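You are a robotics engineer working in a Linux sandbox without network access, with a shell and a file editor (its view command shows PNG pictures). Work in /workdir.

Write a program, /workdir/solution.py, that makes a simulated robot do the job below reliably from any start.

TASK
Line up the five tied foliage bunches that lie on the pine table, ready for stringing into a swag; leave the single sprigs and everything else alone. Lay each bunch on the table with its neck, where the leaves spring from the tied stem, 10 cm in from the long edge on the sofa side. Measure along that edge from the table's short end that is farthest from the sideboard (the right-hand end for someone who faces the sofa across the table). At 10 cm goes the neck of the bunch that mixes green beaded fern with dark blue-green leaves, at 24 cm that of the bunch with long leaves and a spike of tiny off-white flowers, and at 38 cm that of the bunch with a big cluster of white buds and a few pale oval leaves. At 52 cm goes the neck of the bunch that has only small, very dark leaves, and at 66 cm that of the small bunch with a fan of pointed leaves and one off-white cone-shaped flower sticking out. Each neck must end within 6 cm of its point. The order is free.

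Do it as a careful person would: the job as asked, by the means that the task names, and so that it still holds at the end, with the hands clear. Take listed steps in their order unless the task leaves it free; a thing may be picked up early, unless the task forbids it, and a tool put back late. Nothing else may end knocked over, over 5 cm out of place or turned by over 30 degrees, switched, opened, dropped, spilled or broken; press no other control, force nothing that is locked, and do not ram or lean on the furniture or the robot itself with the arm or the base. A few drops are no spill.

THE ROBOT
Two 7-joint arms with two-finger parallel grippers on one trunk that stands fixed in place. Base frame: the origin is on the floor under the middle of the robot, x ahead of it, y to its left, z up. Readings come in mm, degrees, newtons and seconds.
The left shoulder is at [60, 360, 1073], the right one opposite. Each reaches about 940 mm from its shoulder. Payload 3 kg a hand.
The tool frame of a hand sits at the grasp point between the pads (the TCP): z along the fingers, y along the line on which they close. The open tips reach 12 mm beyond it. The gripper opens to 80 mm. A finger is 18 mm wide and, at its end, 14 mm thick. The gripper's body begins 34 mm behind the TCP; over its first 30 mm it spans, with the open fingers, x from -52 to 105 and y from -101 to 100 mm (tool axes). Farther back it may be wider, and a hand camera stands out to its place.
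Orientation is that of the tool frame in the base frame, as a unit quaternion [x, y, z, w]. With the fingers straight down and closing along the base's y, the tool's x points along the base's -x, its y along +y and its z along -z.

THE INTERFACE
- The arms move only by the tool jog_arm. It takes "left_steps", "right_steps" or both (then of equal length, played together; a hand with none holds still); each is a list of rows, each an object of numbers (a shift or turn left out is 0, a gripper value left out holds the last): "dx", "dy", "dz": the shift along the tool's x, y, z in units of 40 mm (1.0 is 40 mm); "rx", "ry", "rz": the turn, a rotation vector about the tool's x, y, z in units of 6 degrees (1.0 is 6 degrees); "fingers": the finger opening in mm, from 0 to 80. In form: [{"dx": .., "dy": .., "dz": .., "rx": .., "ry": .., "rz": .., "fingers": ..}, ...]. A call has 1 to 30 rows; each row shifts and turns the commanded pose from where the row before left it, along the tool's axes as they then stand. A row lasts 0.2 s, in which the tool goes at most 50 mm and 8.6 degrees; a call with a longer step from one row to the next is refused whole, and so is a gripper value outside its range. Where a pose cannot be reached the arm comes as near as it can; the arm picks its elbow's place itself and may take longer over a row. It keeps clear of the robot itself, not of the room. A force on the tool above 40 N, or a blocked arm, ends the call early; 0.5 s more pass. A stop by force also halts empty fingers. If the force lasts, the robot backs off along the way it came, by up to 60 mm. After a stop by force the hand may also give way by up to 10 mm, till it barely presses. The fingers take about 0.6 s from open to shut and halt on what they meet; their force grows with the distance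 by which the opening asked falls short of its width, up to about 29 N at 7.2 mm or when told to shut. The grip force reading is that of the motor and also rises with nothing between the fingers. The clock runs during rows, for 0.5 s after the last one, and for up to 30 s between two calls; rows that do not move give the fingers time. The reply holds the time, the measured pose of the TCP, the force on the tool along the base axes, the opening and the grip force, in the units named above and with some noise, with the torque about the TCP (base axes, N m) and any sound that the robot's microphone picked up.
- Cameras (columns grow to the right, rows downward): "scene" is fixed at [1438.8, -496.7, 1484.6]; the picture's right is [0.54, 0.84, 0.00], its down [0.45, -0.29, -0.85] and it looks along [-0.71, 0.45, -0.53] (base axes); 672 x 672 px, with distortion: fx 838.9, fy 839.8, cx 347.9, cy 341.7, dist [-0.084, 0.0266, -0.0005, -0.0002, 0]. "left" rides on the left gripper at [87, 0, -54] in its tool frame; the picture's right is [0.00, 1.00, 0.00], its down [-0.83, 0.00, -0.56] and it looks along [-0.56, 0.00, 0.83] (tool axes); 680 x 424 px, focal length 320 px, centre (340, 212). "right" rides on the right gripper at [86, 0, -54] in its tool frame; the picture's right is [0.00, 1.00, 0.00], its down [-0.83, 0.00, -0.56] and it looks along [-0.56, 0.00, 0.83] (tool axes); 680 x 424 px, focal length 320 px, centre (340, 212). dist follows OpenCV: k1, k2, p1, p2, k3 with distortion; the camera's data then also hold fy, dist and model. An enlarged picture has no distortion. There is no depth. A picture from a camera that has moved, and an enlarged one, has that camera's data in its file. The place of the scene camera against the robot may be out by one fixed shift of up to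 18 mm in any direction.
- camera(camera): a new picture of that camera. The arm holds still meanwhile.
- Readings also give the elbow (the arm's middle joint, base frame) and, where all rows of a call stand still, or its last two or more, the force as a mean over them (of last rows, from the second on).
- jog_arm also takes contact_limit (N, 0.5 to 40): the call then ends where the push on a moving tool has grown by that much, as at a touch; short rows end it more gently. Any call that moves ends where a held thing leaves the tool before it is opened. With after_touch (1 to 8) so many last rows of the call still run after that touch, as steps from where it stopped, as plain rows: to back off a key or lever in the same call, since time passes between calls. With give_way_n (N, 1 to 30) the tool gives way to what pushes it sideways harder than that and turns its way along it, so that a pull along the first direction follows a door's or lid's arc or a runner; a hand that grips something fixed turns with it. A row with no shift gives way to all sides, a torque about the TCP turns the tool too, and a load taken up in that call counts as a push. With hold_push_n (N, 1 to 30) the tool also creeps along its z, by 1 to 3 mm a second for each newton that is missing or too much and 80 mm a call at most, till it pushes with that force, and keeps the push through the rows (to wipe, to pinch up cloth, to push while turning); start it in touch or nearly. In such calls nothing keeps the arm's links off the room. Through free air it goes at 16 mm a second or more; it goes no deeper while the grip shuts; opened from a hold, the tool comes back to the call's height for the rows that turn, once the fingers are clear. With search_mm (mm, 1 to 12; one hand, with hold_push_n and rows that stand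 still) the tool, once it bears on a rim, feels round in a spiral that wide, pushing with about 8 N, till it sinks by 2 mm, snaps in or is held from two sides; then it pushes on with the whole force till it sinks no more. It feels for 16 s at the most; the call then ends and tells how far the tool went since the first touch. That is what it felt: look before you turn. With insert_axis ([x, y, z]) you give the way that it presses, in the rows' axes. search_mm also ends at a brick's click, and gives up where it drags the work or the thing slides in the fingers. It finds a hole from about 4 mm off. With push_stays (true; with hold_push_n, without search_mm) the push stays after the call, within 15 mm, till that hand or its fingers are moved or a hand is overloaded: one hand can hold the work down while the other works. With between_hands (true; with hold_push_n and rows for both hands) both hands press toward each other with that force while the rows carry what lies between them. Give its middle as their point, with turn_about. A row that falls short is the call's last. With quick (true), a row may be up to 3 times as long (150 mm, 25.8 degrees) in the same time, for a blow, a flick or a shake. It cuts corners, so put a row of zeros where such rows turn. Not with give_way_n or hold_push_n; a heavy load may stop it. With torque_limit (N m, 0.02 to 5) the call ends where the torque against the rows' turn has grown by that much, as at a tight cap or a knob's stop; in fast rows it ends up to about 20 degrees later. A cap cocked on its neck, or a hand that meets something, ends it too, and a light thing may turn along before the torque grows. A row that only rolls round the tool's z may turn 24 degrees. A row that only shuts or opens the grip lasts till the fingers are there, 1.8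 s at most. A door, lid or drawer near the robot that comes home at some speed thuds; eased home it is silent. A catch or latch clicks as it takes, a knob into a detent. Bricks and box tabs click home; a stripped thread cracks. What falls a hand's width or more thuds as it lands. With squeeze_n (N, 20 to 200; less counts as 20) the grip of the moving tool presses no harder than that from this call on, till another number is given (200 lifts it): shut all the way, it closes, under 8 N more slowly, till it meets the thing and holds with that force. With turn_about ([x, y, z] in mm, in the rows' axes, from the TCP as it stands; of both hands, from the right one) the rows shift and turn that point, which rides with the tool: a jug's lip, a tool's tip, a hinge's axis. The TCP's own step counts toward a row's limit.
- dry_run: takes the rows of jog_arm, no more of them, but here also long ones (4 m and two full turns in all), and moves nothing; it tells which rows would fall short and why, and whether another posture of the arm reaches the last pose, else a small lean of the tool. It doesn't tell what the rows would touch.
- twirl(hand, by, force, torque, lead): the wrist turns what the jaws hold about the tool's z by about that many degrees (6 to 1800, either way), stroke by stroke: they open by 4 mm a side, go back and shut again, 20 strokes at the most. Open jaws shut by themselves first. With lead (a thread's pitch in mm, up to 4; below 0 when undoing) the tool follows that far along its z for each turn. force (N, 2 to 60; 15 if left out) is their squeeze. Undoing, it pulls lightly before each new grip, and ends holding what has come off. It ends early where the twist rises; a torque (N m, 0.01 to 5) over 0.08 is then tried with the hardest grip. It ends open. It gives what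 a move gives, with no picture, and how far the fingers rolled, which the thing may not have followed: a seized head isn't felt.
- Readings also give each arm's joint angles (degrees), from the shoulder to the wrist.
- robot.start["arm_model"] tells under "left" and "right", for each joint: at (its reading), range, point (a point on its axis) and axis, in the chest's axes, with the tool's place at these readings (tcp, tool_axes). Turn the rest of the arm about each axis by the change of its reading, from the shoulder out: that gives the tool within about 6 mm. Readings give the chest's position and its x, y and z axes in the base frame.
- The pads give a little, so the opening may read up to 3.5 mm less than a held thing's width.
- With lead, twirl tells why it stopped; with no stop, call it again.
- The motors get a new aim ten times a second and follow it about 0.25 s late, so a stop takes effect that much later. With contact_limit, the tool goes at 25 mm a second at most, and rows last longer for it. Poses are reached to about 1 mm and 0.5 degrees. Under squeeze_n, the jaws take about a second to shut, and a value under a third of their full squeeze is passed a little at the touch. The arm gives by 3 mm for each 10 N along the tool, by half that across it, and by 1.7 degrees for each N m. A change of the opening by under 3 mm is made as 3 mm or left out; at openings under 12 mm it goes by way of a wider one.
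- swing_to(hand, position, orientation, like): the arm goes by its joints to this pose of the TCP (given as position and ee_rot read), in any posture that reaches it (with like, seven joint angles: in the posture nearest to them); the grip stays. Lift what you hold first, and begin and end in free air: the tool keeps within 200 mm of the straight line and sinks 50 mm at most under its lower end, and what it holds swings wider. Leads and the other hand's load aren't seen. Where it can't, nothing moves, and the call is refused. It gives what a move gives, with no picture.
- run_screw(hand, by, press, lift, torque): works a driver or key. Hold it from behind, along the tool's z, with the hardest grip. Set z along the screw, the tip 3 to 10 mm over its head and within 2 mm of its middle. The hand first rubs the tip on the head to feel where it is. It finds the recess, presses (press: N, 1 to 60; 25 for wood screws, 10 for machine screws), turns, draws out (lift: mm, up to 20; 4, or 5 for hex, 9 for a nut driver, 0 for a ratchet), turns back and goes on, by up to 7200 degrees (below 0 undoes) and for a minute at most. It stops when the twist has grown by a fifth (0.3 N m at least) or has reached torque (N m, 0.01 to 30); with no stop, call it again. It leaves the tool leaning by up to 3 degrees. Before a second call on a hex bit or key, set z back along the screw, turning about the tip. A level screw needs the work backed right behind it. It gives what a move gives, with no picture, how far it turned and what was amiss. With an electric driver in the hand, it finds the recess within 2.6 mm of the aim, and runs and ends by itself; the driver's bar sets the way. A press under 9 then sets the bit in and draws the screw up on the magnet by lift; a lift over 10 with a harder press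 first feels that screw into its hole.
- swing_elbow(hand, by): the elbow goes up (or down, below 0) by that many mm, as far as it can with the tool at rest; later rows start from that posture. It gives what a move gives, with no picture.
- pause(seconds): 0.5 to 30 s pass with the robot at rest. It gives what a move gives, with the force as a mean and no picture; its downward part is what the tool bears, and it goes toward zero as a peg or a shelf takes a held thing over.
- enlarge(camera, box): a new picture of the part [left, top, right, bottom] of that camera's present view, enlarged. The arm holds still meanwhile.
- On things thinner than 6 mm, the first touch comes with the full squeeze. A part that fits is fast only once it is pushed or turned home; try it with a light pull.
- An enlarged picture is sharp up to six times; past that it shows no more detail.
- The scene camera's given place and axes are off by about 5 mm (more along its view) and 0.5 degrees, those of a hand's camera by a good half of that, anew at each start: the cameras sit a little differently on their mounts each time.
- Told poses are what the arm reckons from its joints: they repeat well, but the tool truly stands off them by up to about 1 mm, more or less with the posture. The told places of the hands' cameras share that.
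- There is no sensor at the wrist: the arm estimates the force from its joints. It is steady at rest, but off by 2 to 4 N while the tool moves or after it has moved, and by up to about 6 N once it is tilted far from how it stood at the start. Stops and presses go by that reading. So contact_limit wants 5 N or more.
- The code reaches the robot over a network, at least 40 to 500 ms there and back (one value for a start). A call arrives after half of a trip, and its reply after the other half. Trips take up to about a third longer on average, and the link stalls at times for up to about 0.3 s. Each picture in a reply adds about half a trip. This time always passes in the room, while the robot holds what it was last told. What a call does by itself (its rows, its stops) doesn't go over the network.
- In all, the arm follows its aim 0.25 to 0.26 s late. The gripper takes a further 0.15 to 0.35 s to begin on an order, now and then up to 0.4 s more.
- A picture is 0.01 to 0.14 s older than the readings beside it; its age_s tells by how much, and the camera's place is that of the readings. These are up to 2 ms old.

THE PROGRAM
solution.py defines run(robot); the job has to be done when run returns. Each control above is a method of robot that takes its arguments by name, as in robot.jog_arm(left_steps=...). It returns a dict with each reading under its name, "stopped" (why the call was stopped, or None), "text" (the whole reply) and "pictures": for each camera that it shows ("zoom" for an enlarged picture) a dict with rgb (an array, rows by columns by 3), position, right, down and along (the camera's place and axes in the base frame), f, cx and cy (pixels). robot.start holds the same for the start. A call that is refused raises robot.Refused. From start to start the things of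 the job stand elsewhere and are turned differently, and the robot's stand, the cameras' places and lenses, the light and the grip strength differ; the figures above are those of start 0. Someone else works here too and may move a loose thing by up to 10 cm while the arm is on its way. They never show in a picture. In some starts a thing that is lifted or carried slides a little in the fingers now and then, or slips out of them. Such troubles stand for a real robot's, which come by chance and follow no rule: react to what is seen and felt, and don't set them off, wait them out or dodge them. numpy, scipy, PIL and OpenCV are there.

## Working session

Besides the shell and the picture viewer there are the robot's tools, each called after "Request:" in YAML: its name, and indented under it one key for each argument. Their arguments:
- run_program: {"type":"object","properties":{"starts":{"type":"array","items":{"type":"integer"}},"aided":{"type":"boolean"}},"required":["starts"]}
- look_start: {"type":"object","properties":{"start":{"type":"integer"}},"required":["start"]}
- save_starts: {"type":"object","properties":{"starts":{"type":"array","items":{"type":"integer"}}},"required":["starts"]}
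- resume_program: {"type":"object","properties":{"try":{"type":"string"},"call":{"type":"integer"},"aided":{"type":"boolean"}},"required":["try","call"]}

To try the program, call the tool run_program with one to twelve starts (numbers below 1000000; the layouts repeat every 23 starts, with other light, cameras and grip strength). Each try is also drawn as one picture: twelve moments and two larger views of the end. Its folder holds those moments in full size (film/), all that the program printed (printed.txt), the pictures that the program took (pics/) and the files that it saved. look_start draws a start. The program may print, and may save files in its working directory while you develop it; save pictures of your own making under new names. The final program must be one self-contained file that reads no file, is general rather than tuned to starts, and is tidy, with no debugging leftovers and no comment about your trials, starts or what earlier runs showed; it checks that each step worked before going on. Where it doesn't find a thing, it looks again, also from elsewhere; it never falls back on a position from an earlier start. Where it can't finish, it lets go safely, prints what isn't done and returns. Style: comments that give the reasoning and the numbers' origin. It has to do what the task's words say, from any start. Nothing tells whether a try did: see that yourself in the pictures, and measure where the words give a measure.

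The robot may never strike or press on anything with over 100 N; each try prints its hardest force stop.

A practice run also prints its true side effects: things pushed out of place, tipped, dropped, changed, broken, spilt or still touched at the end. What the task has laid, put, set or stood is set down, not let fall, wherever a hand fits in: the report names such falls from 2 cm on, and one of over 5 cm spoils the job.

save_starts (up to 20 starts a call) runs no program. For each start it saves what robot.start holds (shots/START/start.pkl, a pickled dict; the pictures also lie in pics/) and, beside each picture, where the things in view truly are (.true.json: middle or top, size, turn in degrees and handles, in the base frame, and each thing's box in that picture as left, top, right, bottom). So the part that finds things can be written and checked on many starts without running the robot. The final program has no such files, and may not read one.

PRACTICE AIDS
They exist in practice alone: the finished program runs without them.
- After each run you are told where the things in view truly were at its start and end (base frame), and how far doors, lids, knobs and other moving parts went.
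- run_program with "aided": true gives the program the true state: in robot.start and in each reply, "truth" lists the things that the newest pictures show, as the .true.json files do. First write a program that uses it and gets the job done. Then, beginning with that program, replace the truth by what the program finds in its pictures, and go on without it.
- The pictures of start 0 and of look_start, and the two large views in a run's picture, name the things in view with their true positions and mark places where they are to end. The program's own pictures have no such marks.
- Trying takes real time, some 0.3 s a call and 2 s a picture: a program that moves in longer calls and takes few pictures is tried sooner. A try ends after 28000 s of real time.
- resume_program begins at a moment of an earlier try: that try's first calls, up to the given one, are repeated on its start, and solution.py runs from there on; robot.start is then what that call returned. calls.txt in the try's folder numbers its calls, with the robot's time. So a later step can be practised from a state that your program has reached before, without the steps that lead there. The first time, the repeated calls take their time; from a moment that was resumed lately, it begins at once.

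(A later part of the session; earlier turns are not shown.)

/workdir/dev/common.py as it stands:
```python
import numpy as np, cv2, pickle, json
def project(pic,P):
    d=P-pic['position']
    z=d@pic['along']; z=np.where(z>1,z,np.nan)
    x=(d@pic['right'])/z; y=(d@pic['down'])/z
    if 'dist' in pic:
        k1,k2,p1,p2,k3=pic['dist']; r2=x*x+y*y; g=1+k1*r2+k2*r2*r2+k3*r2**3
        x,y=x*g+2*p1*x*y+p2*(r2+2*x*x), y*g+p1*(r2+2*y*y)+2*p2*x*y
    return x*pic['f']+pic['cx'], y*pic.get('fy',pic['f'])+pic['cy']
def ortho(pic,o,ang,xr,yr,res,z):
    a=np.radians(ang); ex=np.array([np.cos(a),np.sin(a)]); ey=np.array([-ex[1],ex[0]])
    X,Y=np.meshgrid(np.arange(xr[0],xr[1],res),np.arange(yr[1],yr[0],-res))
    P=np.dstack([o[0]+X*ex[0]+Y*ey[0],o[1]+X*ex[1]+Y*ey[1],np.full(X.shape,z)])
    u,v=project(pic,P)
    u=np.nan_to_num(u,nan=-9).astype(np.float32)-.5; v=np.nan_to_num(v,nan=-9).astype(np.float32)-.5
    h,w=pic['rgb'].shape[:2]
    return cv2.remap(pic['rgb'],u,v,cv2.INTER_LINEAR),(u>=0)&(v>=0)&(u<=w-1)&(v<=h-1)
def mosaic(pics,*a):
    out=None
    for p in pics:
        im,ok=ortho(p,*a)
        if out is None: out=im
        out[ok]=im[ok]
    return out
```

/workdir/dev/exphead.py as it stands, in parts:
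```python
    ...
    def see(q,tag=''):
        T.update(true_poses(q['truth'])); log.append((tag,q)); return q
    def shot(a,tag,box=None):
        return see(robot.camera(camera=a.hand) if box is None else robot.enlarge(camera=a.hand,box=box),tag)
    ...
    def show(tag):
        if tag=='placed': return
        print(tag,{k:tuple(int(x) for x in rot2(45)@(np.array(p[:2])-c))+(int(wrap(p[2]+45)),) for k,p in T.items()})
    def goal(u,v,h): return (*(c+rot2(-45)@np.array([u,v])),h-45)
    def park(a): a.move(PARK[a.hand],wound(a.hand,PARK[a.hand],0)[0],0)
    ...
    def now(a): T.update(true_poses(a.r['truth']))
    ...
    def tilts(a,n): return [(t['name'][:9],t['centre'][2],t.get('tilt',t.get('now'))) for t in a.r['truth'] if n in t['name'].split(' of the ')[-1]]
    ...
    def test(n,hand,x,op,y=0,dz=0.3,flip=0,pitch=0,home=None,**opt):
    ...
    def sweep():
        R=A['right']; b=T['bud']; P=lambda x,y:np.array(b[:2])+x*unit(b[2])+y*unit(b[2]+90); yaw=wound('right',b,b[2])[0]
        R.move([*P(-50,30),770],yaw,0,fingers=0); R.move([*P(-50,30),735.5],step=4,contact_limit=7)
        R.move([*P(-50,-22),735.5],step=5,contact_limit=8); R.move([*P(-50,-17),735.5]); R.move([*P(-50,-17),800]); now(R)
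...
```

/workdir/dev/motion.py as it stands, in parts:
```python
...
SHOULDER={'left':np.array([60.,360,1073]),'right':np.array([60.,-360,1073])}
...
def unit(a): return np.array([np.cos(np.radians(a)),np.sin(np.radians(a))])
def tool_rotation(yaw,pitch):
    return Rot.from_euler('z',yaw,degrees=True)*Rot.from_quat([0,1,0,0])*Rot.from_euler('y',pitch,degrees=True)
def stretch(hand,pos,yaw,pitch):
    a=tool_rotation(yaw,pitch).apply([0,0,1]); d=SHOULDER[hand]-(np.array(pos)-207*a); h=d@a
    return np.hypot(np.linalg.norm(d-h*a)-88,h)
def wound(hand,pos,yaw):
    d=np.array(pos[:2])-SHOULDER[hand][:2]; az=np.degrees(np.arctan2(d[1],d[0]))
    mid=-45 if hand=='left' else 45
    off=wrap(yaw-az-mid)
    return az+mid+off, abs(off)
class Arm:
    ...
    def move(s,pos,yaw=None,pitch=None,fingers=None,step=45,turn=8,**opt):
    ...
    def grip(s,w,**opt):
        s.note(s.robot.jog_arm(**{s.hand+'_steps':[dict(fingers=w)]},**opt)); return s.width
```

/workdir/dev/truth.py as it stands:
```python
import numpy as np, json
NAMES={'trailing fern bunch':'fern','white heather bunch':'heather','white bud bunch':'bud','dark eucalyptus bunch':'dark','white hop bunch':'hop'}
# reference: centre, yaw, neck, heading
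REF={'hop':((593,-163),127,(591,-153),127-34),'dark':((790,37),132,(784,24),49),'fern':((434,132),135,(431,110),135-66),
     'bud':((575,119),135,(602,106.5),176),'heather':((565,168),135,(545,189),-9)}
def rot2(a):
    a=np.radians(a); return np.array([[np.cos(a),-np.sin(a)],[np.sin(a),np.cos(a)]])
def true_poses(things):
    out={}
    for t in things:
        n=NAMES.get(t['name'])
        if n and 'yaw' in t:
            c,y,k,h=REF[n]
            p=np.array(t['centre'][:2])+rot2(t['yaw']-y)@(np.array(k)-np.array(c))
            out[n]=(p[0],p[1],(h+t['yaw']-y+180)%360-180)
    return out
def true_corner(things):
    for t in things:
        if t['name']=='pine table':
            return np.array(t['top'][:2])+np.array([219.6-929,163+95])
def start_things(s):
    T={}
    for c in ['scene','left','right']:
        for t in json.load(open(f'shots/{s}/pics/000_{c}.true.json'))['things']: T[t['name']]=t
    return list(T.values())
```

Request:
run_program:
  starts: [17]
  aided: true

```text
start 17: the program ran to its end; ended at 669 s after 444 calls; force stops 3, the hardest at 40 N; side effects: none; picture: runs/009_start17/film.png
truly, at the start (base frame, mm): white hop bunch middle [604.0, -194.0, 725.0], turned 135.0 degrees; pine table top [964.0, -130.0, 720.0], turned 135.0 degrees; dark eucalyptus bunch middle [767.0, -6.0, 734.0], turned 120.0 degrees; white bud bunch middle [610.0, 84.0, 729.0], turned 136.0 degrees; trailing fern bunch middle [424.0, 184.0, 724.0], turned 132.0 degrees; white heather bunch middle [601.0, 133.0, 727.0], turned 135.0 degrees; willow leaf spray of the white hop bunch middle [613.0, -136.0, 730.0], turned to -0.0 degrees (shut 0.0, open 30.0); main spray of the white hop bunch middle [618.0, -140.0, 724.0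], turned to 0.4 degrees (shut 0.0, open 30.0); white hop spray of the white hop bunch middle [555.0, -118.0, 732.0], turned to -1.0 degrees (shut 0.0, open 30.0); sage leaf spray of the white bud bunch middle [574.0, 116.0, 736.0], turned to -0.3 degrees (shut 0.0, open 30.0); leaf rosette of the white heather bunch middle [614.0, 124.0, 730.0], turned to -0.8 degrees (shut 0.0, open 30.0); main spray of the trailing fern bunch middle [487.0, 259.0, 724.0], turned to 1.2 degrees (shut 0.0, open 30.0); bead fern spray of the trailing fern bunch middle [468.0, 250.0, 728.0], turned to -0.4 degrees (shut 0.0, open 30.0); short piece of twine middle [583.0, -73.0, 721.0]; willow leaf spray of the white heather bunch middle [685.0, 131.0, 728.0], turned to -0.2 degrees (shut 0.0, open 30.0); dark eucalyptus spray of the trailing fern bunch middle [433.0, 259.0, 732.0], turned to 1.2 degrees (shut 0.0, open 30.0)
truly, at the end (base frame, mm): white hop bunch middle [791.0, -314.0, 725.0], turned 78.0 degrees; pine table top [964.0, -130.0, 720.0], turned 135.0 degrees; dark eucalyptus bunch middle [741.0, -151.0, 734.0], turned 96.0 degrees; white bud bunch middle [613.0, -105.0, 727.0], turned 25.0 degrees; white heather bunch middle [597.0, 145.0, 727.0], turned 153.0 degrees; leaf rosette of the white heather bunch middle [612.0, 141.0, 730.0], turned to -1.2 degrees (shut 0.0, open 30.0); willow leaf spray of the white heather bunch middle [678.0, 170.0, 728.0], turned to -0.2 degrees (shut 0.0, open 30.0); main spray of the trailing fern bunch middle [487.0, 260.0, 724.0], turned to 0.9 degrees (shut 0.0, open 30.0); bead fern spray of the trailing fern bunch middle [467.0, 251.0, 728.0], turned to -0.6 degrees (shut 0.0, open 30.0); main spray of the white heather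 bunch middle [692.0, 131.0, 729.0], turned to -0.3 degrees (shut 0.0, open 30.0); dark eucalyptus spray of the trailing fern bunch middle [433.0, 261.0, 732.0], turned to 1.1 degrees (shut 0.0, open 30.0); main spray of the white bud bunch middle [659.0, -24.0, 731.0], turned to 1.1 degrees (shut 0.0, open 30.0); white bud spray of the white bud bunch middle [614.0, -56.0, 740.0], turned to -4.8 degrees (shut 0.0, open 30.0); short piece of twine middle [565.0, -66.0, 721.0]; sage leaf spray of the white bud bunch middle [655.0, -83.0, 733.0], turned to -0.8 degrees (shut 0.0, open 30.0); twine offcut middle [851.0, -67.0, 721.0]
truly, parts that move: willow leaf spray of the white hop bunch turns from 0 (shut) to 30 (open) degrees: -0 at the start, -2.1 to 12.5 on the way, 0.1 at the end; main spray of the white hop bunch turns from 0 (shut) to 30 (open) degrees: 0.4 at the start, -1.3 to 23.2 on the way, 0.4 at the end; white hop spray of the white hop bunch turns from 0 (shut) to 30 (open) degrees: -1 at the start, -2.8 to 2.6 on the way, -1.1 at the end; sage leaf spray of the white bud bunch turns from 0 (shut) to 30 (open) degrees: -0.3 at the start, -0.9 to 3 on the way, -0.8 at the end; leaf rosette of the white heather bunch turns from 0 (shut) to 30 (open) degrees: -0.8 at the start, -1.7 to -0.8 on the way, -1.2 at the end; main spray of the trailing fern bunch turns from 0 (shut) to 30 (open) degrees: 1.2 at the start, -1.1 to 6.5 on the way, 0.9 at the end; bead fern spray of the trailing fern bunch turns from 0 (shut) to 30 (open) degrees: -0.4 at the start, -2.9 to 1.5 on the way, -0.6 at the end; willow leaf spray of the white heather bunch turns from 0 (shut) to 30 (open) degrees: -0.2 at the start, -5.6 to 0.4 on the way, -0.2 at the end
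 tilt [6] [7] [8] [62, 64, 51, 66]
dark x-24 op22 dz0.3 p0: z 0.1 w 6.2 6.2 6.2 6.2 tilt [0] [0] [0] [58, 58, 52]
dark x-20 op22 dz0.3 p0: z 3.9 w 6.6 6.6 6.6 6.6 tilt [3] [3] [3] [59, 60, 54]
dark x-16 op22 dz0.3 p0: z 3.4 w 7.0 7.0 7.0 7.0 tilt [2] [2] [2] [58, 59, 54]
dark x-16 op42 dz0.3 p0: z 0.0 w 20.7 20.7 20.7 20.7 tilt [1] [2] [2] [58, 59, 51]
dark x-12 op42 dz0.3 p0: z 0.0 w 20.7 22.6 22.6 22.6 tilt [2] [0] [0] [14, 16, 9]
dark x-8 op42 dz0.3 p0: z 0.1 w 20.7 20.7 20.7 20.7 tilt [1] [1] [1] [59, 60, 53]
dark x-12 op42 dz3.0 p0: z 2.9 w 7.4 7.4 7.4 7.8 tilt [3] [3] [3] [57, 59, 54]
dark x-12 op22 dz0.3 p0: z 3.9 w 7.4 7.4 7.4 7.4 tilt [0] [0] [0] [58, 58, 52]
fern x-24 op22 dz0.3 p0: z 0.0 w 4.3 4.3 4.3 4.3 tilt [1] [11] [14] [25, 21, 17, 41]
fern x-20 op22 dz0.3 p0: z 0.3 w 14.0 14.0 14.0 14.0 tilt [1] [1] [1] [8, 12, 4, 4]
fern x-16 op22 dz0.3 p0: z 2.7 w 6.2 5.9 5.9 5.9 tilt [4] [13] [14] [29, 29, 20, 42]
fern x-16 op42 dz0.3 p0: z 0.1 w 4.3 4.3 4.3 4.3 tilt [1] [11] [14] [24, 20, 18, 41]
  MOVE left [409. 163. 777.] 70 0 -> [409.3 164.7 773.3] 70 0 stretch 324 [-0.4, 1.1, -0.7] 
fern x-12 op42 dz0.3 p0: z 0.1 w 8.6 7.8 7.8 7.8 tilt [60] [64] [63] [94, 58, 112, 62]
  MOVE left [413. 158. 777.] 62 0 -> [410.5 159.2 770.8] 62 0 stretch 331 [-1.7, -0.4, -1.4] 
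fern x-8 op42 dz0.3 p0: z 0.1 w 9.4 7.4 7.0 7.0 tilt [17] [27] [41] [42, 21, 49, 42]
  MOVE left [409. 154. 780.] 64 0 -> [409.2 153.8 753.5] 64 0 stretch 329 [-1.3, -1.2, -0.1] stopped in row 3 (left hand): the held thing left the tool; 
fern x-12 op42 dz3.0 p0: z 3.2 w 6.6 0.0 0.0 0.0 tilt [2] [1] [1] [8, 12, 4, 4]
fern x-12 op22 dz0.3 p0: z 3.0 w 7.0 7.0 7.0 7.0 tilt [1] [1] [1] [47, 43, 44, 48]
heather x-24 op22 dz0.3 p0: z 0.1 w 8.2 8.2 8.2 8.2 tilt [0] [1] [1] [55, 53, 53, 44]
heather x-20 op22 dz0.3 p0: z 0.3 w 9.0 9.0 9.0 9.0 tilt [0] [0] [0] [55, 52, 53, 43]
heather x-16 op22 dz0.3 p0: z 4.6 w 9.8 10.1 10.1 9.8 tilt [12] [11] [11] [63, 76, 57, 62]
heather x-16 op42 dz0.3 p0: z 0.1 w 8.6 8.6 8.6 8.6 tilt [0] [0] [0] [55, 52, 53, 44]
heather x-12 op42 dz0.3 p0: z 0.1 w 23.4 23.4 23.4 23.4 tilt [1] [1] [1] [55, 51, 52, 42]
heather x-8 op42 dz0.3 p0: z 0.2 w 23.8 10.9 10.9 10.9 tilt [1] [15] [15] [49, 41, 47, 25]
  MOVE left [561. 167. 780.] 9 0 -> [560.3 168.1 776. ] 9 0 stretch 455 [-1.1, -1.1, -2.5] 
heather x-12 op42 dz3.0 p0: z 2.6 w 10.9 10.9 10.9 10.9 tilt [14] [14] [15] [63, 74, 57, 55]
heather x-12 op22 dz0.3 p0: z 4.5 w 10.5 10.5 10.5 10.5 tilt [11] [11] [11] [63, 74, 58, 59]
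```

```bash
cd /workdir && cut -c1-150 runs/009_start17/printed.txt | grep -v '^\[' | grep -v 'left the tool'
```

```text
hop width 5.1 21.8
5.1
4.7
dark width 6.2 21.9
6.2
6.2
bud width 4.3 21.8
4.3
4.3
ready {'hop': (678, 69, 88), 'dark': (538, 130, 58), 'bud': (420, 59, 105), 'fern': (92, 141, 111), 'heather': (201, 246, 50)}
hop x-24 op22 dz0.3 p0: z 0.2 w 5.1 5.1 5.1 5.1 tilt [1] [1] [1] [48, 50, 55, 53]
  MOVE right [ 771. -316.  779.] 45 0 -> [ 770.3 -316.7  759.1] 45 0 stretch 629 [0.4, -0.8, -0.5] stopped in row 4 (right hand): the held thing left 
hop x-20 op22 dz0.3 p0: z 1.7 w 5.9 0.0 0.0 0.0 tilt [4] [1] [1] [4, 5, 12, 10]
  MOVE right [ 778. -311.  780.] 46 0 -> [ 778.2 -310.6  757.5] 46 0 stretch 637 [3.1, 1.8, -1.7] stopped in row 3 (right hand): the held thing left t
hop x-16 op22 dz0.3 p0: z 3.1 w 6.2 0.0 0.0 0.0 tilt [3] [1] [1] [4, 5, 12, 10]
hop x-16 op42 dz0.3 p0: z 0.0 w 21.1 21.1 0.0 0.0 tilt [1] [1] [4] [5, 5, 22, 11]
hop x-12 op42 dz0.3 p0: z -0.1 w 21.1 5.1 5.1 5.1 tilt [4] [42] [42] [35, 45, 76, 38]
  MOVE right [ 784. -310.  777.] 43 0 -> [ 783.  -311.5  771.7] 44 0 stretch 644 [3.0, 1.7, -1.0] 
hop x-8 op42 dz0.3 p0: z 0.1 w 8.2 5.5 5.5 5.5 tilt [19] [42] [43] [35, 45, 80, 40]
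hop x-12 op42 dz3.0 p0: z 2.7 w 0.0 0.0 0.0 0.0 tilt [5] [1] [1] [4, 5, 12, 10]
  MOVE right [ 787. -312.  780.] 45 0 -> [ 785.7 -312.9  774.1] 45 0 stretch 644 [2.0, 2.8, -0.4] 
hop x-12 op22 dz0.3 p0: z 2.9 w 0.0 0.0 0.0 0.0 tilt [3] [1] [1] [4, 5, 12, 10]
bud x-24 op22 dz0.3 p0: z 0.0 w 4.3 4.3 4.3 4.3 tilt [28] [28] [28] [93, 94, 67, 79]
bud x-20 op22 dz0.3 p0: z 0.0 w 4.7 4.3 4.3 4.3 tilt [19] [25] [25] [85, 87, 62, 74]
bud x-16 op22 dz0.3 p0: z 4.3 w 5.1 4.3 4.3 4.3 tilt [6] [8] [9] [63, 66, 52, 66]
bud x-16 op42 dz0.3 p0: z 0.0 w 19.5 19.1 19.1 19.1 tilt [7] [7] [8] [44, 50, 48, 60]
bud x-12 op42 dz0.3 p0: z -0.1 w 20.3 20.3 20.3 20.3 tilt [9] [9] [9] [55, 55, 51, 67]
bud x-8 op42 dz0.3 p0: z 0.0 w 29.6 30.0 30.0 30.0 tilt [5] [5] [5] [11, 12, 7, 21]
bud x-12 op42 dz3.0 p0: z 2.2 w 20.3 20.3 20.3 20.3 tilt [6] [6] [6] [55, 57, 51, 67]
bud x-12 op22 dz0.3 p0: z 4.6 w 5.1 4.3 4.3 4.3 tilt [6] [7] [8] [62, 64, 51, 66]
dark x-24 op22 dz0.3 p0: z 0.1 w 6.2 6.2 6.2 6.2 tilt [0] [0] [0] [58, 58, 52]
dark x-20 op22 dz0.3 p0: z 3.9 w 6.6 6.6 6.6 6.6 tilt [3] [3] [3] [59, 60, 54]
dark x-16 op22 dz0.3 p0: z 3.4 w 7.0 7.0 7.0 7.0 tilt [2] [2] [2] [58, 59, 54]
dark x-16 op42 dz0.3 p0: z 0.0 w 20.7 20.7 20.7 20.7 tilt [1] [2] [2] [58, 59, 51]
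dark x-12 op42 dz0.3 p0: z 0.0 w 20.7 22.6 22.6 22.6 tilt [2] [0] [0] [14, 16, 9]
dark x-8 op42 dz0.3 p0: z 0.1 w 20.7 20.7 20.7 20.7 tilt [1] [1] [1] [59, 60, 53]
dark x-12 op42 dz3.0 p0: z 2.9 w 7.4 7.4 7.4 7.8 tilt [3] [3] [3] [57, 59, 54]
dark x-12 op22 dz0.3 p0: z 3.9 w 7.4 7.4 7.4 7.4 tilt [0] [0] [0] [58, 58, 52]
fern x-24 op22 dz0.3 p0: z 0.0 w 4.3 4.3 4.3 4.3 tilt [1] [11] [14] [25, 21, 17, 41]
fern x-20 op22 dz0.3 p0: z 0.3 w 14.0 14.0 14.0 14.0 tilt [1] [1] [1] [8, 12, 4, 4]
fern x-16 op22 dz0.3 p0: z 2.7 w 6.2 5.9 5.9 5.9 tilt [4] [13] [14] [29, 29, 20, 42]
fern x-16 op42 dz0.3 p0: z 0.1 w 4.3 4.3 4.3 4.3 tilt [1] [11] [14] [24, 20, 18, 41]
  MOVE left [409. 163. 777.] 70 0 -> [409.3 164.7 773.3] 70 0 stretch 324 [-0.4, 1.1, -0.7] 
fern x-12 op42 dz0.3 p0: z 0.1 w 8.6 7.8 7.8 7.8 tilt [60] [64] [63] [94, 58, 112, 62]
  MOVE left [413. 158. 777.] 62 0 -> [410.5 159.2 770.8] 62 0 stretch 331 [-1.7, -0.4, -1.4] 
fern x-8 op42 dz0.3 p0: z 0.1 w 9.4 7.4 7.0 7.0 tilt [17] [27] [41] [42, 21, 49, 42]
  MOVE left [409. 154. 780.] 64 0 -> [409.2 153.8 753.5] 64 0 stretch 329 [-1.3, -1.2, -0.1] stopped in row 3 (left hand): the held thing left the too
fern x-12 op42 dz3.0 p0: z 3.2 w 6.6 0.0 0.0 0.0 tilt [2] [1] [1] [8, 12, 4, 4]
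fern x-12 op22 dz0.3 p0: z 3.0 w 7.0 7.0 7.0 7.0 tilt [1] [1] [1] [47, 43, 44, 48]
heather x-24 op22 dz0.3 p0: z 0.1 w 8.2 8.2 8.2 8.2 tilt [0] [1] [1] [55, 53, 53, 44]
heather x-20 op22 dz0.3 p0: z 0.3 w 9.0 9.0 9.0 9.0 tilt [0] [0] [0] [55, 52, 53, 43]
heather x-16 op22 dz0.3 p0: z 4.6 w 9.8 10.1 10.1 9.8 tilt [12] [11] [11] [63, 76, 57, 62]
heather x-16 op42 dz0.3 p0: z 0.1 w 8.6 8.6 8.6 8.6 tilt [0] [0] [0] [55, 52, 53, 44]
heather x-12 op42 dz0.3 p0: z 0.1 w 23.4 23.4 23.4 23.4 tilt [1] [1] [1] [55, 51, 52, 42]
heather x-8 op42 dz0.3 p0: z 0.2 w 23.8 10.9 10.9 10.9 tilt [1] [15] [15] [49, 41, 47, 25]
  MOVE left [561. 167. 780.] 9 0 -> [560.3 168.1 776. ] 9 0 stretch 455 [-1.1, -1.1, -2.5] 
heather x-12 op42 dz3.0 p0: z 2.6 w 10.9 10.9 10.9 10.9 tilt [14] [14] [15] [63, 74, 57, 55]
heather x-12 op22 dz0.3 p0: z 4.5 w 10.5 10.5 10.5 10.5 tilt [11] [11] [11] [63, 74, 58, 59]
```

```bash
cd /workdir && python3 - <<'E'
import sys; sys.path.insert(0,'dev')
from common import *
from scipy.spatial.transform import Rotation as Rot
for s in range(0,23,2):
    d=pickle.load(open(f'shots/{s}/start.pkl','rb')); out=[]
    for h in('left','right'):
        p=d['pictures'][h]; R=Rot.from_quat(d[h+'_ee_rot']); t=np.array(d[h+'_position'])
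        u,v=project(p,t+R.apply(np.array([[9,44,12],[9,-44,12.]])))
        g=cv2.GaussianBlur(p['rgb'].astype(np.float32),(0,0),.7).max(2)
        e=[]
        for c in u.astype(int):
            col=g[280:325,c-3:c+4].mean(1); dd=np.diff(col); k=dd.argmin(); k=k+(dd[k-1]-dd[k+1])/(2*(dd[k-1]-2*dd[k]+dd[k+1])) if 0<k<43 else k; e.append(281+k)
        out.append((R.inv().apply(p['position']-t).round(1).tolist(),round(p['f']),v.round(1).tolist(),np.round(e,1).tolist()))
    print(s,*out)
E
cat > dev/e.py <<'E'
    park(R); see(robot.camera(camera='scene'))
    def drag(n,hand,x,y,dist,press):
        a=A[hand]; now(a); s=T[n]; g=np.array(s[:2])+x*unit(s[2])+y*unit(s[2]+90)
        d=g-SHOULDER[hand][:2]; az=np.degrees(np.arctan2(d[1],d[0])); yaw=wound(hand,g,az+180)[0]
        a.move([*(g-60*unit(az)),850],yaw,30,fingers=0); a.move([*g,785]); print('stretch',stretch(hand,[*g,745],yaw,30))
        a.move([*g,736],step=3,contact_limit=6); z=a.pos[2]; print('touch',a.pos,a.r[hand+'_force']); shot(a,'touch')
        a.move([*g,z-press]); print(a.pos,a.r[hand+'_force'])
        a.move([*(g-dist*unit(az)),z-press],step=10); print(a.pos,a.r[hand+'_force']); a.move([*a.pos[:2],830]); now(a); print(np.round(s),np.round(T[n]))
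    drag('dark','left',85,0,60,0.5)
    drag('dark','left',50,0,60,1.5)
    drag('dark','left',20,0,40,0)
    park(L); sweep(); now(R)
    for x,dz in [(-21,4),(-24,4),(-21,5.5),(-21,2.5),(-24,5.5)]: test('bud','right',x,24,0,dz)
    pickle.dump(log,open('log.pkl','wb'))
E
cat dev/truth.py dev/motion.py dev/exphead.py dev/e.py > solution.py
```

```text
0 ([86.8, -0.6, -53.7], 320, [301.0, 301.3], [292.0, 292.1]) ([87.2, 0.0, -53.2], 320, [303.0, 303.0], [302.0, 302.3])
2 ([86.3, -0.3, -53.9], 320, [299.5, 299.6], [297.3, 297.1]) ([86.8, -0.1, -53.3], 320, [301.8, 301.9], [306.3, 307.2])
4 ([86.6, -0.3, -54.5], 320, [298.6, 298.9], [300.3, 302.2]) ([86.3, 0.3, -53.2], 320, [301.4, 301.3], [281.0, 309.4])
6 ([85.8, -0.5, -54.1], 320, [298.0, 297.9], [307.1, 306.5]) ([86.5, -0.8, -53.1], 320, [301.6, 301.6], [298.9, 299.6])
8 ([86.1, 0.0, -54.4], 320, [297.9, 297.9], [306.0, 305.1]) ([86.1, -0.8, -53.6], 320, [300.0, 300.0], [311.9, 313.1])
10 ([86.1, 0.4, -54.3], 320, [298.1, 297.8], [303.2, 284.8]) ([85.2, 0.1, -52.9], 320, [300.4, 300.0], [309.8, 309.4])
12 ([86.7, -0.1, -54.1], 320, [300.0, 300.5], [305.0, 302.9]) ([86.8, 0.5, -53.2], 320, [302.4, 302.7], [310.0, 310.1])
14 ([85.6, -0.5, -54.1], 320, [297.4, 297.2], [301.0, 299.2]) ([86.3, -0.9, -53.0], 320, [301.4, 301.4], [304.1, 305.1])
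16 ([86.4, -0.2, -54.1], 320, [298.9, 299.5], [304.4, 306.8]) ([86.6, 0.5, -53.0], 320, [302.2, 302.7], [299.6, 299.2])
18 ([86.4, 0.3, -53.9], 320, [299.4, 299.6], [300.3, 300.1]) ([86.0, 0.3, -53.4], 320, [300.2, 300.2], [299.9, 301.0])
20 ([86.0, -0.2, -54.4], 320, [297.3, 297.5], [304.3, 303.3]) ([86.6, -0.3, -53.3], 320, [301.7, 301.7], [302.0, 301.0])
22 ([86.6, -0.3, -54.2], 320, [299.5, 299.2], [298.1, 297.1]) ([86.5, 0.6, -53.1], 320, [301.8, 301.6], [311.0, 312.3])
```

Request:
run_program:
  starts: [8]
  aided: true

```text
start 8: the program ran to its end; ended at 117 s after 80 calls; force stops 0; side effects: none; picture: runs/010_start8/film.png
truly, at the start (base frame, mm): white hop bunch middle [580.0, -127.0, 725.0], turned 168.0 degrees; pine table top [929.0, -95.0, 720.0], turned 135.0 degrees; dark eucalyptus bunch middle [866.0, 47.0, 734.0], turned 171.0 degrees; white bud bunch middle [575.0, 119.0, 729.0], turned 135.0 degrees; trailing fern bunch middle [434.0, 132.0, 724.0], turned 135.0 degrees; white heather bunch middle [565.0, 168.0, 727.0], turned 135.0 degrees; main spray of the trailing fern bunch middle [493.0, 211.0, 724.0], turned to 1.3 degrees (shut 0.0, open 30.0); bead fern spray of the trailing fern bunch middle [474.0, 200.0, 728.0], turned to -0.4 degrees (shut 0.0, open 30.0); sage leaf spray of the white bud bunch middle [539.0, 151.0, 736.0], turned to 0.4 degrees (shut 0.0, open 30.0); dark eucalyptus spray of the trailing fern bunch middle [439.0, 208.0, 732.0], turned to 1.3 degrees (shut 0.0, open 30.0); leaf rosette of the white heather bunch middle [578.0, 160.0, 730.0], turned to -0.8 degrees (shut 0.0, open 30.0); main spray of the white bud bunch middle [483.0, 135.0, 731.0], turned to 3.7 degrees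 (shut 0.0, open 30.0); willow leaf spray of the white heather bunch middle [650.0, 166.0, 728.0], turned to -0.2 degrees (shut 0.0, open 30.0); white bud spray of the white bud bunch middle [528.0, 103.0, 738.0], turned to -4.8 degrees (shut 0.0, open 30.0); main spray of the white heather bunch middle [652.0, 126.0, 729.0], turned to -0.3 degrees (shut 0.0, open 30.0); white hop spray of the white hop bunch middle [497.0, -89.0, 732.0], turned to -0.7 degrees (shut 0.0, open 30.0)
truly, at the end (base frame, mm): white hop bunch middle [580.0, -127.0, 725.0], turned 168.0 degrees; pine table top [929.0, -95.0, 720.0], turned 135.0 degrees; dark eucalyptus bunch middle [746.0, 90.0, 734.0], turned 179.0 degrees; white bud bunch middle [557.0, 115.0, 727.0], turned 173.0 degrees; trailing fern bunch middle [428.0, 133.0, 724.0], turned 136.0 degrees; white heather bunch middle [555.0, 184.0, 728.0], turned 149.0 degrees; main spray of the white heather bunch middle [648.0, 164.0, 729.0], turned to 0.2 degrees (shut 0.0, open 30.0); leaf rosette of the white heather bunch middle [569.0, 179.0, 730.0], turned to -1.4 degrees (shut 0.0, open 30.0); willow leaf spray of the white heather bunch middle [637.0, 201.0, 729.0], turned to 0.1 degrees (shut 0.0, open 30.0); white bud spray of the white bud bunch middle [530.0, 74.0, 740.0], turned to -4.5 degrees (shut 0.0, open 30.0); sage leaf spray of the white bud bunch middle [509.0, 119.0, 734.0], turned to 0.2 degrees (shut 0.0, open 30.0); dark eucalyptus spray of the dark eucalyptus bunch middle [748.0, 136.0, 736.0], turned to -2.0 degrees (shut 0.0, open 30.0); main spray of the dark eucalyptus bunch middle [746.0, 168.0, 729.0], turned to -0.0 degrees (shut 0.0, open 30.0); main spray of the trailing fern bunch middle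 [485.0, 213.0, 724.0], turned to 1.2 degrees (shut 0.0, open 30.0); main spray of the white bud bunch middle [474.0, 71.0, 731.0], turned to 1.0 degrees (shut 0.0, open 30.0); bead fern spray of the trailing fern bunch middle [466.0, 202.0, 729.0], turned to -0.4 degrees (shut 0.0, open 30.0)
truly, parts that move: main spray of the trailing fern bunch turns from 0 (shut) to 30 (open) degrees: 1.3 at the start, 0.9 to 1.3 on the way, 1.2 at the end; bead fern spray of the trailing fern bunch turns from 0 (shut) to 30 (open) degrees: -0.4 at the start, -0.6 to -0.4 on the way, -0.4 at the end; sage leaf spray of the white bud bunch turns from 0 (shut) to 30 (open) degrees: 0.4 at the start, -0.8 to 7 on the way, 0.2 at the end; dark eucalyptus spray of the trailing fern bunch turns from 0 (shut) to 30 (open) degrees: 1.3 at the start, 1 to 1.3 on the way, 1 at the end; leaf rosette of the white heather bunch turns from 0 (shut) to 30 (open) degrees: -0.8 at the start, -3.5 to -0.8 on the way, -1.4 at the end; main spray of the white bud bunch turns from 0 (shut) to 30 (open) degrees: 3.7 at the start, -1 to 3.7 on the way, 1 at the end; willow leaf spray of the white heather bunch turns from 0 (shut) to 30 (open) degrees: -0.2 at the start, -0.2 to 0.5 on the way, 0.1 at the end; white bud spray of the white bud bunch turns from 0 (shut) to 30 (open) degrees: -4.8 at the start, -4.9 to -3.4 on the way, -4.5 at the end
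stretch 695.2759935183625
touch [872.8 118.  757.3] [0.5, 1.4, 1.6]
[872.1 118.  757.1] [0.7, 1.5, 2.0]
[815.6 135.6 756.7] [2.5, 0.6, 2.9]
[870.  33.  88.] [832.  49. 107.]
stretch 651.1203541206164
touch [818.3  96.6 765.7] [0.1, 1.4, 1.6]
[817.4  97.4 765.3] [1.3, 1.5, 4.0]
[760.3 117.  764.6] [3.3, 1.8, 4.7]
[832.  49. 107.] [784.  63. 101.]
stretch 622.129850273031
touch [780.9  81.7 764.7] [0.1, 0.9, 1.8]
[779.   82.6 764.6] [1.1, 1.0, 2.2]
[742.2  98.  763.7] [0.3, 0.7, -0.8]
[784.  63. 101.] [751.  77.  96.]
bud x-21 op24 dz4.0 p0: z 4.2 w 4.2 4.2 4.2 4.2 tilt [29] [29] [28] [96, 96, 68, 81]
bud x-24 op24 dz4.0 p0: z 3.0 w 4.2 4.2 4.2 4.2 tilt [26] [26] [26] [86, 90, 65, 75]
  MOVE right [613. 122. 782.] 195 0 -> [612.6 122.6 773.5] 195 0 stretch 650 [-1.8, -0.1, 0.7] stopped in row 5 (right hand): the held thing left the tool;
bud x-21 op24 dz5.5 p0: z 4.6 w 4.2 0.0 0.0 0.0 tilt [29] [2] [2] [10, 18, 8, 20]
bud x-21 op24 dz2.5 p0: z 2.1 w 4.2 4.2 4.2 4.2 tilt [26] [26] [26] [87, 91, 66, 76]
bud x-24 op24 dz5.5 p0: z 7.5 w 3.8 3.8 3.8 3.8 tilt [15] [18] [18] [79, 82, 62, 74]
```

```bash
cd /workdir
cat > dev/e.py <<'E'
    def cam_to(a,xy,z,yaw,pitch):
        p=np.array([*xy,z])-tool_rotation(yaw,pitch).apply([87,0,-54]); a.move(p,wound(a.hand,p,yaw)[0],pitch,fingers=80)
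    def survey(a,tag):
        a.move([*a.pos[:2],max(a.pos[2],850)]); cam_to(a,goal(370,70,0)[:2],1160,45,15)
        for i,b in enumerate(([0,0,466,290],[214,0,680,290],[170,212,510,424])): shot(a,'survey %s %d'%(tag,i),b)
    def drag(n,hand,x,y,shift):
        a=A[hand]; now(a); s=T[n]; g=np.array(s[:2])+x*unit(s[2])+y*unit(s[2]+90); yaw=wound(hand,g,45)[0]
        a.move([*g,850],yaw,0,fingers=0); a.move([*g,785])
        a.move([*g,733],step=3,contact_limit=6); z=a.pos[2]; print('touch',a.pos,a.r[hand+'_force'])
        a.move([*(g+shift),z-1],step=8); print(a.pos,a.r[hand+'_force']); a.move([*a.pos[:2],830]); now(a); print(np.round(s),np.round(T[n]))
    def pick(n,hand,dst,x,flip=0,pitch=0):
        a=A[hand]; now(a); src=T[n]; at=lambda s:np.array(s[:2])+x*unit(s[2]); g=at(src); d=at(dst)
        y0=wound(hand,g,src[2]+flip)[0]; y1=wound(hand,d,dst[2]+flip)[0]; zt=720.4+12*np.cos(np.radians(pitch))+9*np.sin(np.radians(pitch))
        a.move([*g,zt+120],y0,pitch,fingers=24); a.move([*g,zt+42]); shot(a,'pre %s %d'%(n,flip)); src=T[n]; g=at(src); y0=wound(hand,g,src[2]+flip)[0]; a.move([*g,zt+42],y0)
        a.move([*g,zt-2],y0,pitch,step=2.5,contact_limit=7); z=a.pos[2]; w=a.grip(0); a.move([*g,z+45],step=9); w1=a.width
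        a.move([*d,z+45],y1,pitch,step=30,turn=7); print(n,'z %.1f'%(z-zt),w,w1,a.width,tilts(a,n)[:1])
        a.move([*d,z+1],y1,pitch,step=4,contact_limit=8); a.grip(24); a.move([*d,z+42],step=20); shot(a,'post %s %d'%(n,flip)); a.move([*d,z+120])
    def tops(a,n):
        now(a); s=T[n]; m=np.array(s[:2])+70*unit(s[2])
        for yaw in (135,-45):
            cam_to(a,m,1100,yaw if n not in('hop',) or yaw>0 else 225,34); shot(a,'top %s %d'%(n,yaw),[190,110,490,297])
    park(R)
    cam_to(L,[450,120],1180,0,34); shot(L,'table 0'); cam_to(L,[540,0],1180,0,34); shot(L,'table 1')
    survey(L,'a'); park(L); survey(R,'b')
    pick('hop','right',goal(690,100,90),-25)
    pick('dark','right',goal(560,100,75),-27,flip=180 if wound('right',T['dark'],T['dark'][2]+180)[1]<150 else 0,pitch=6)
    survey(R,'c'); b=T['bud']; drag('heather','right',125,-48,45*unit(b[2]-90)); survey(R,'d')
    pick('bud','right',goal(420,80,95),-22); survey(R,'e'); tops(R,'hop'); tops(R,'dark'); park(R)
    pick('fern','left',goal(80,100,85),-22.5); survey(L,'f')
    pick('heather','left',goal(240,130,100),-20); survey(L,'g')
    for n in('fern','heather','bud'): tops(L,n)
    park(L); show('end')
    pickle.dump(log,open('log.pkl','wb'))
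E
cat dev/truth.py dev/motion.py dev/exphead.py dev/e.py > solution.py
```

```text
(no output)
```

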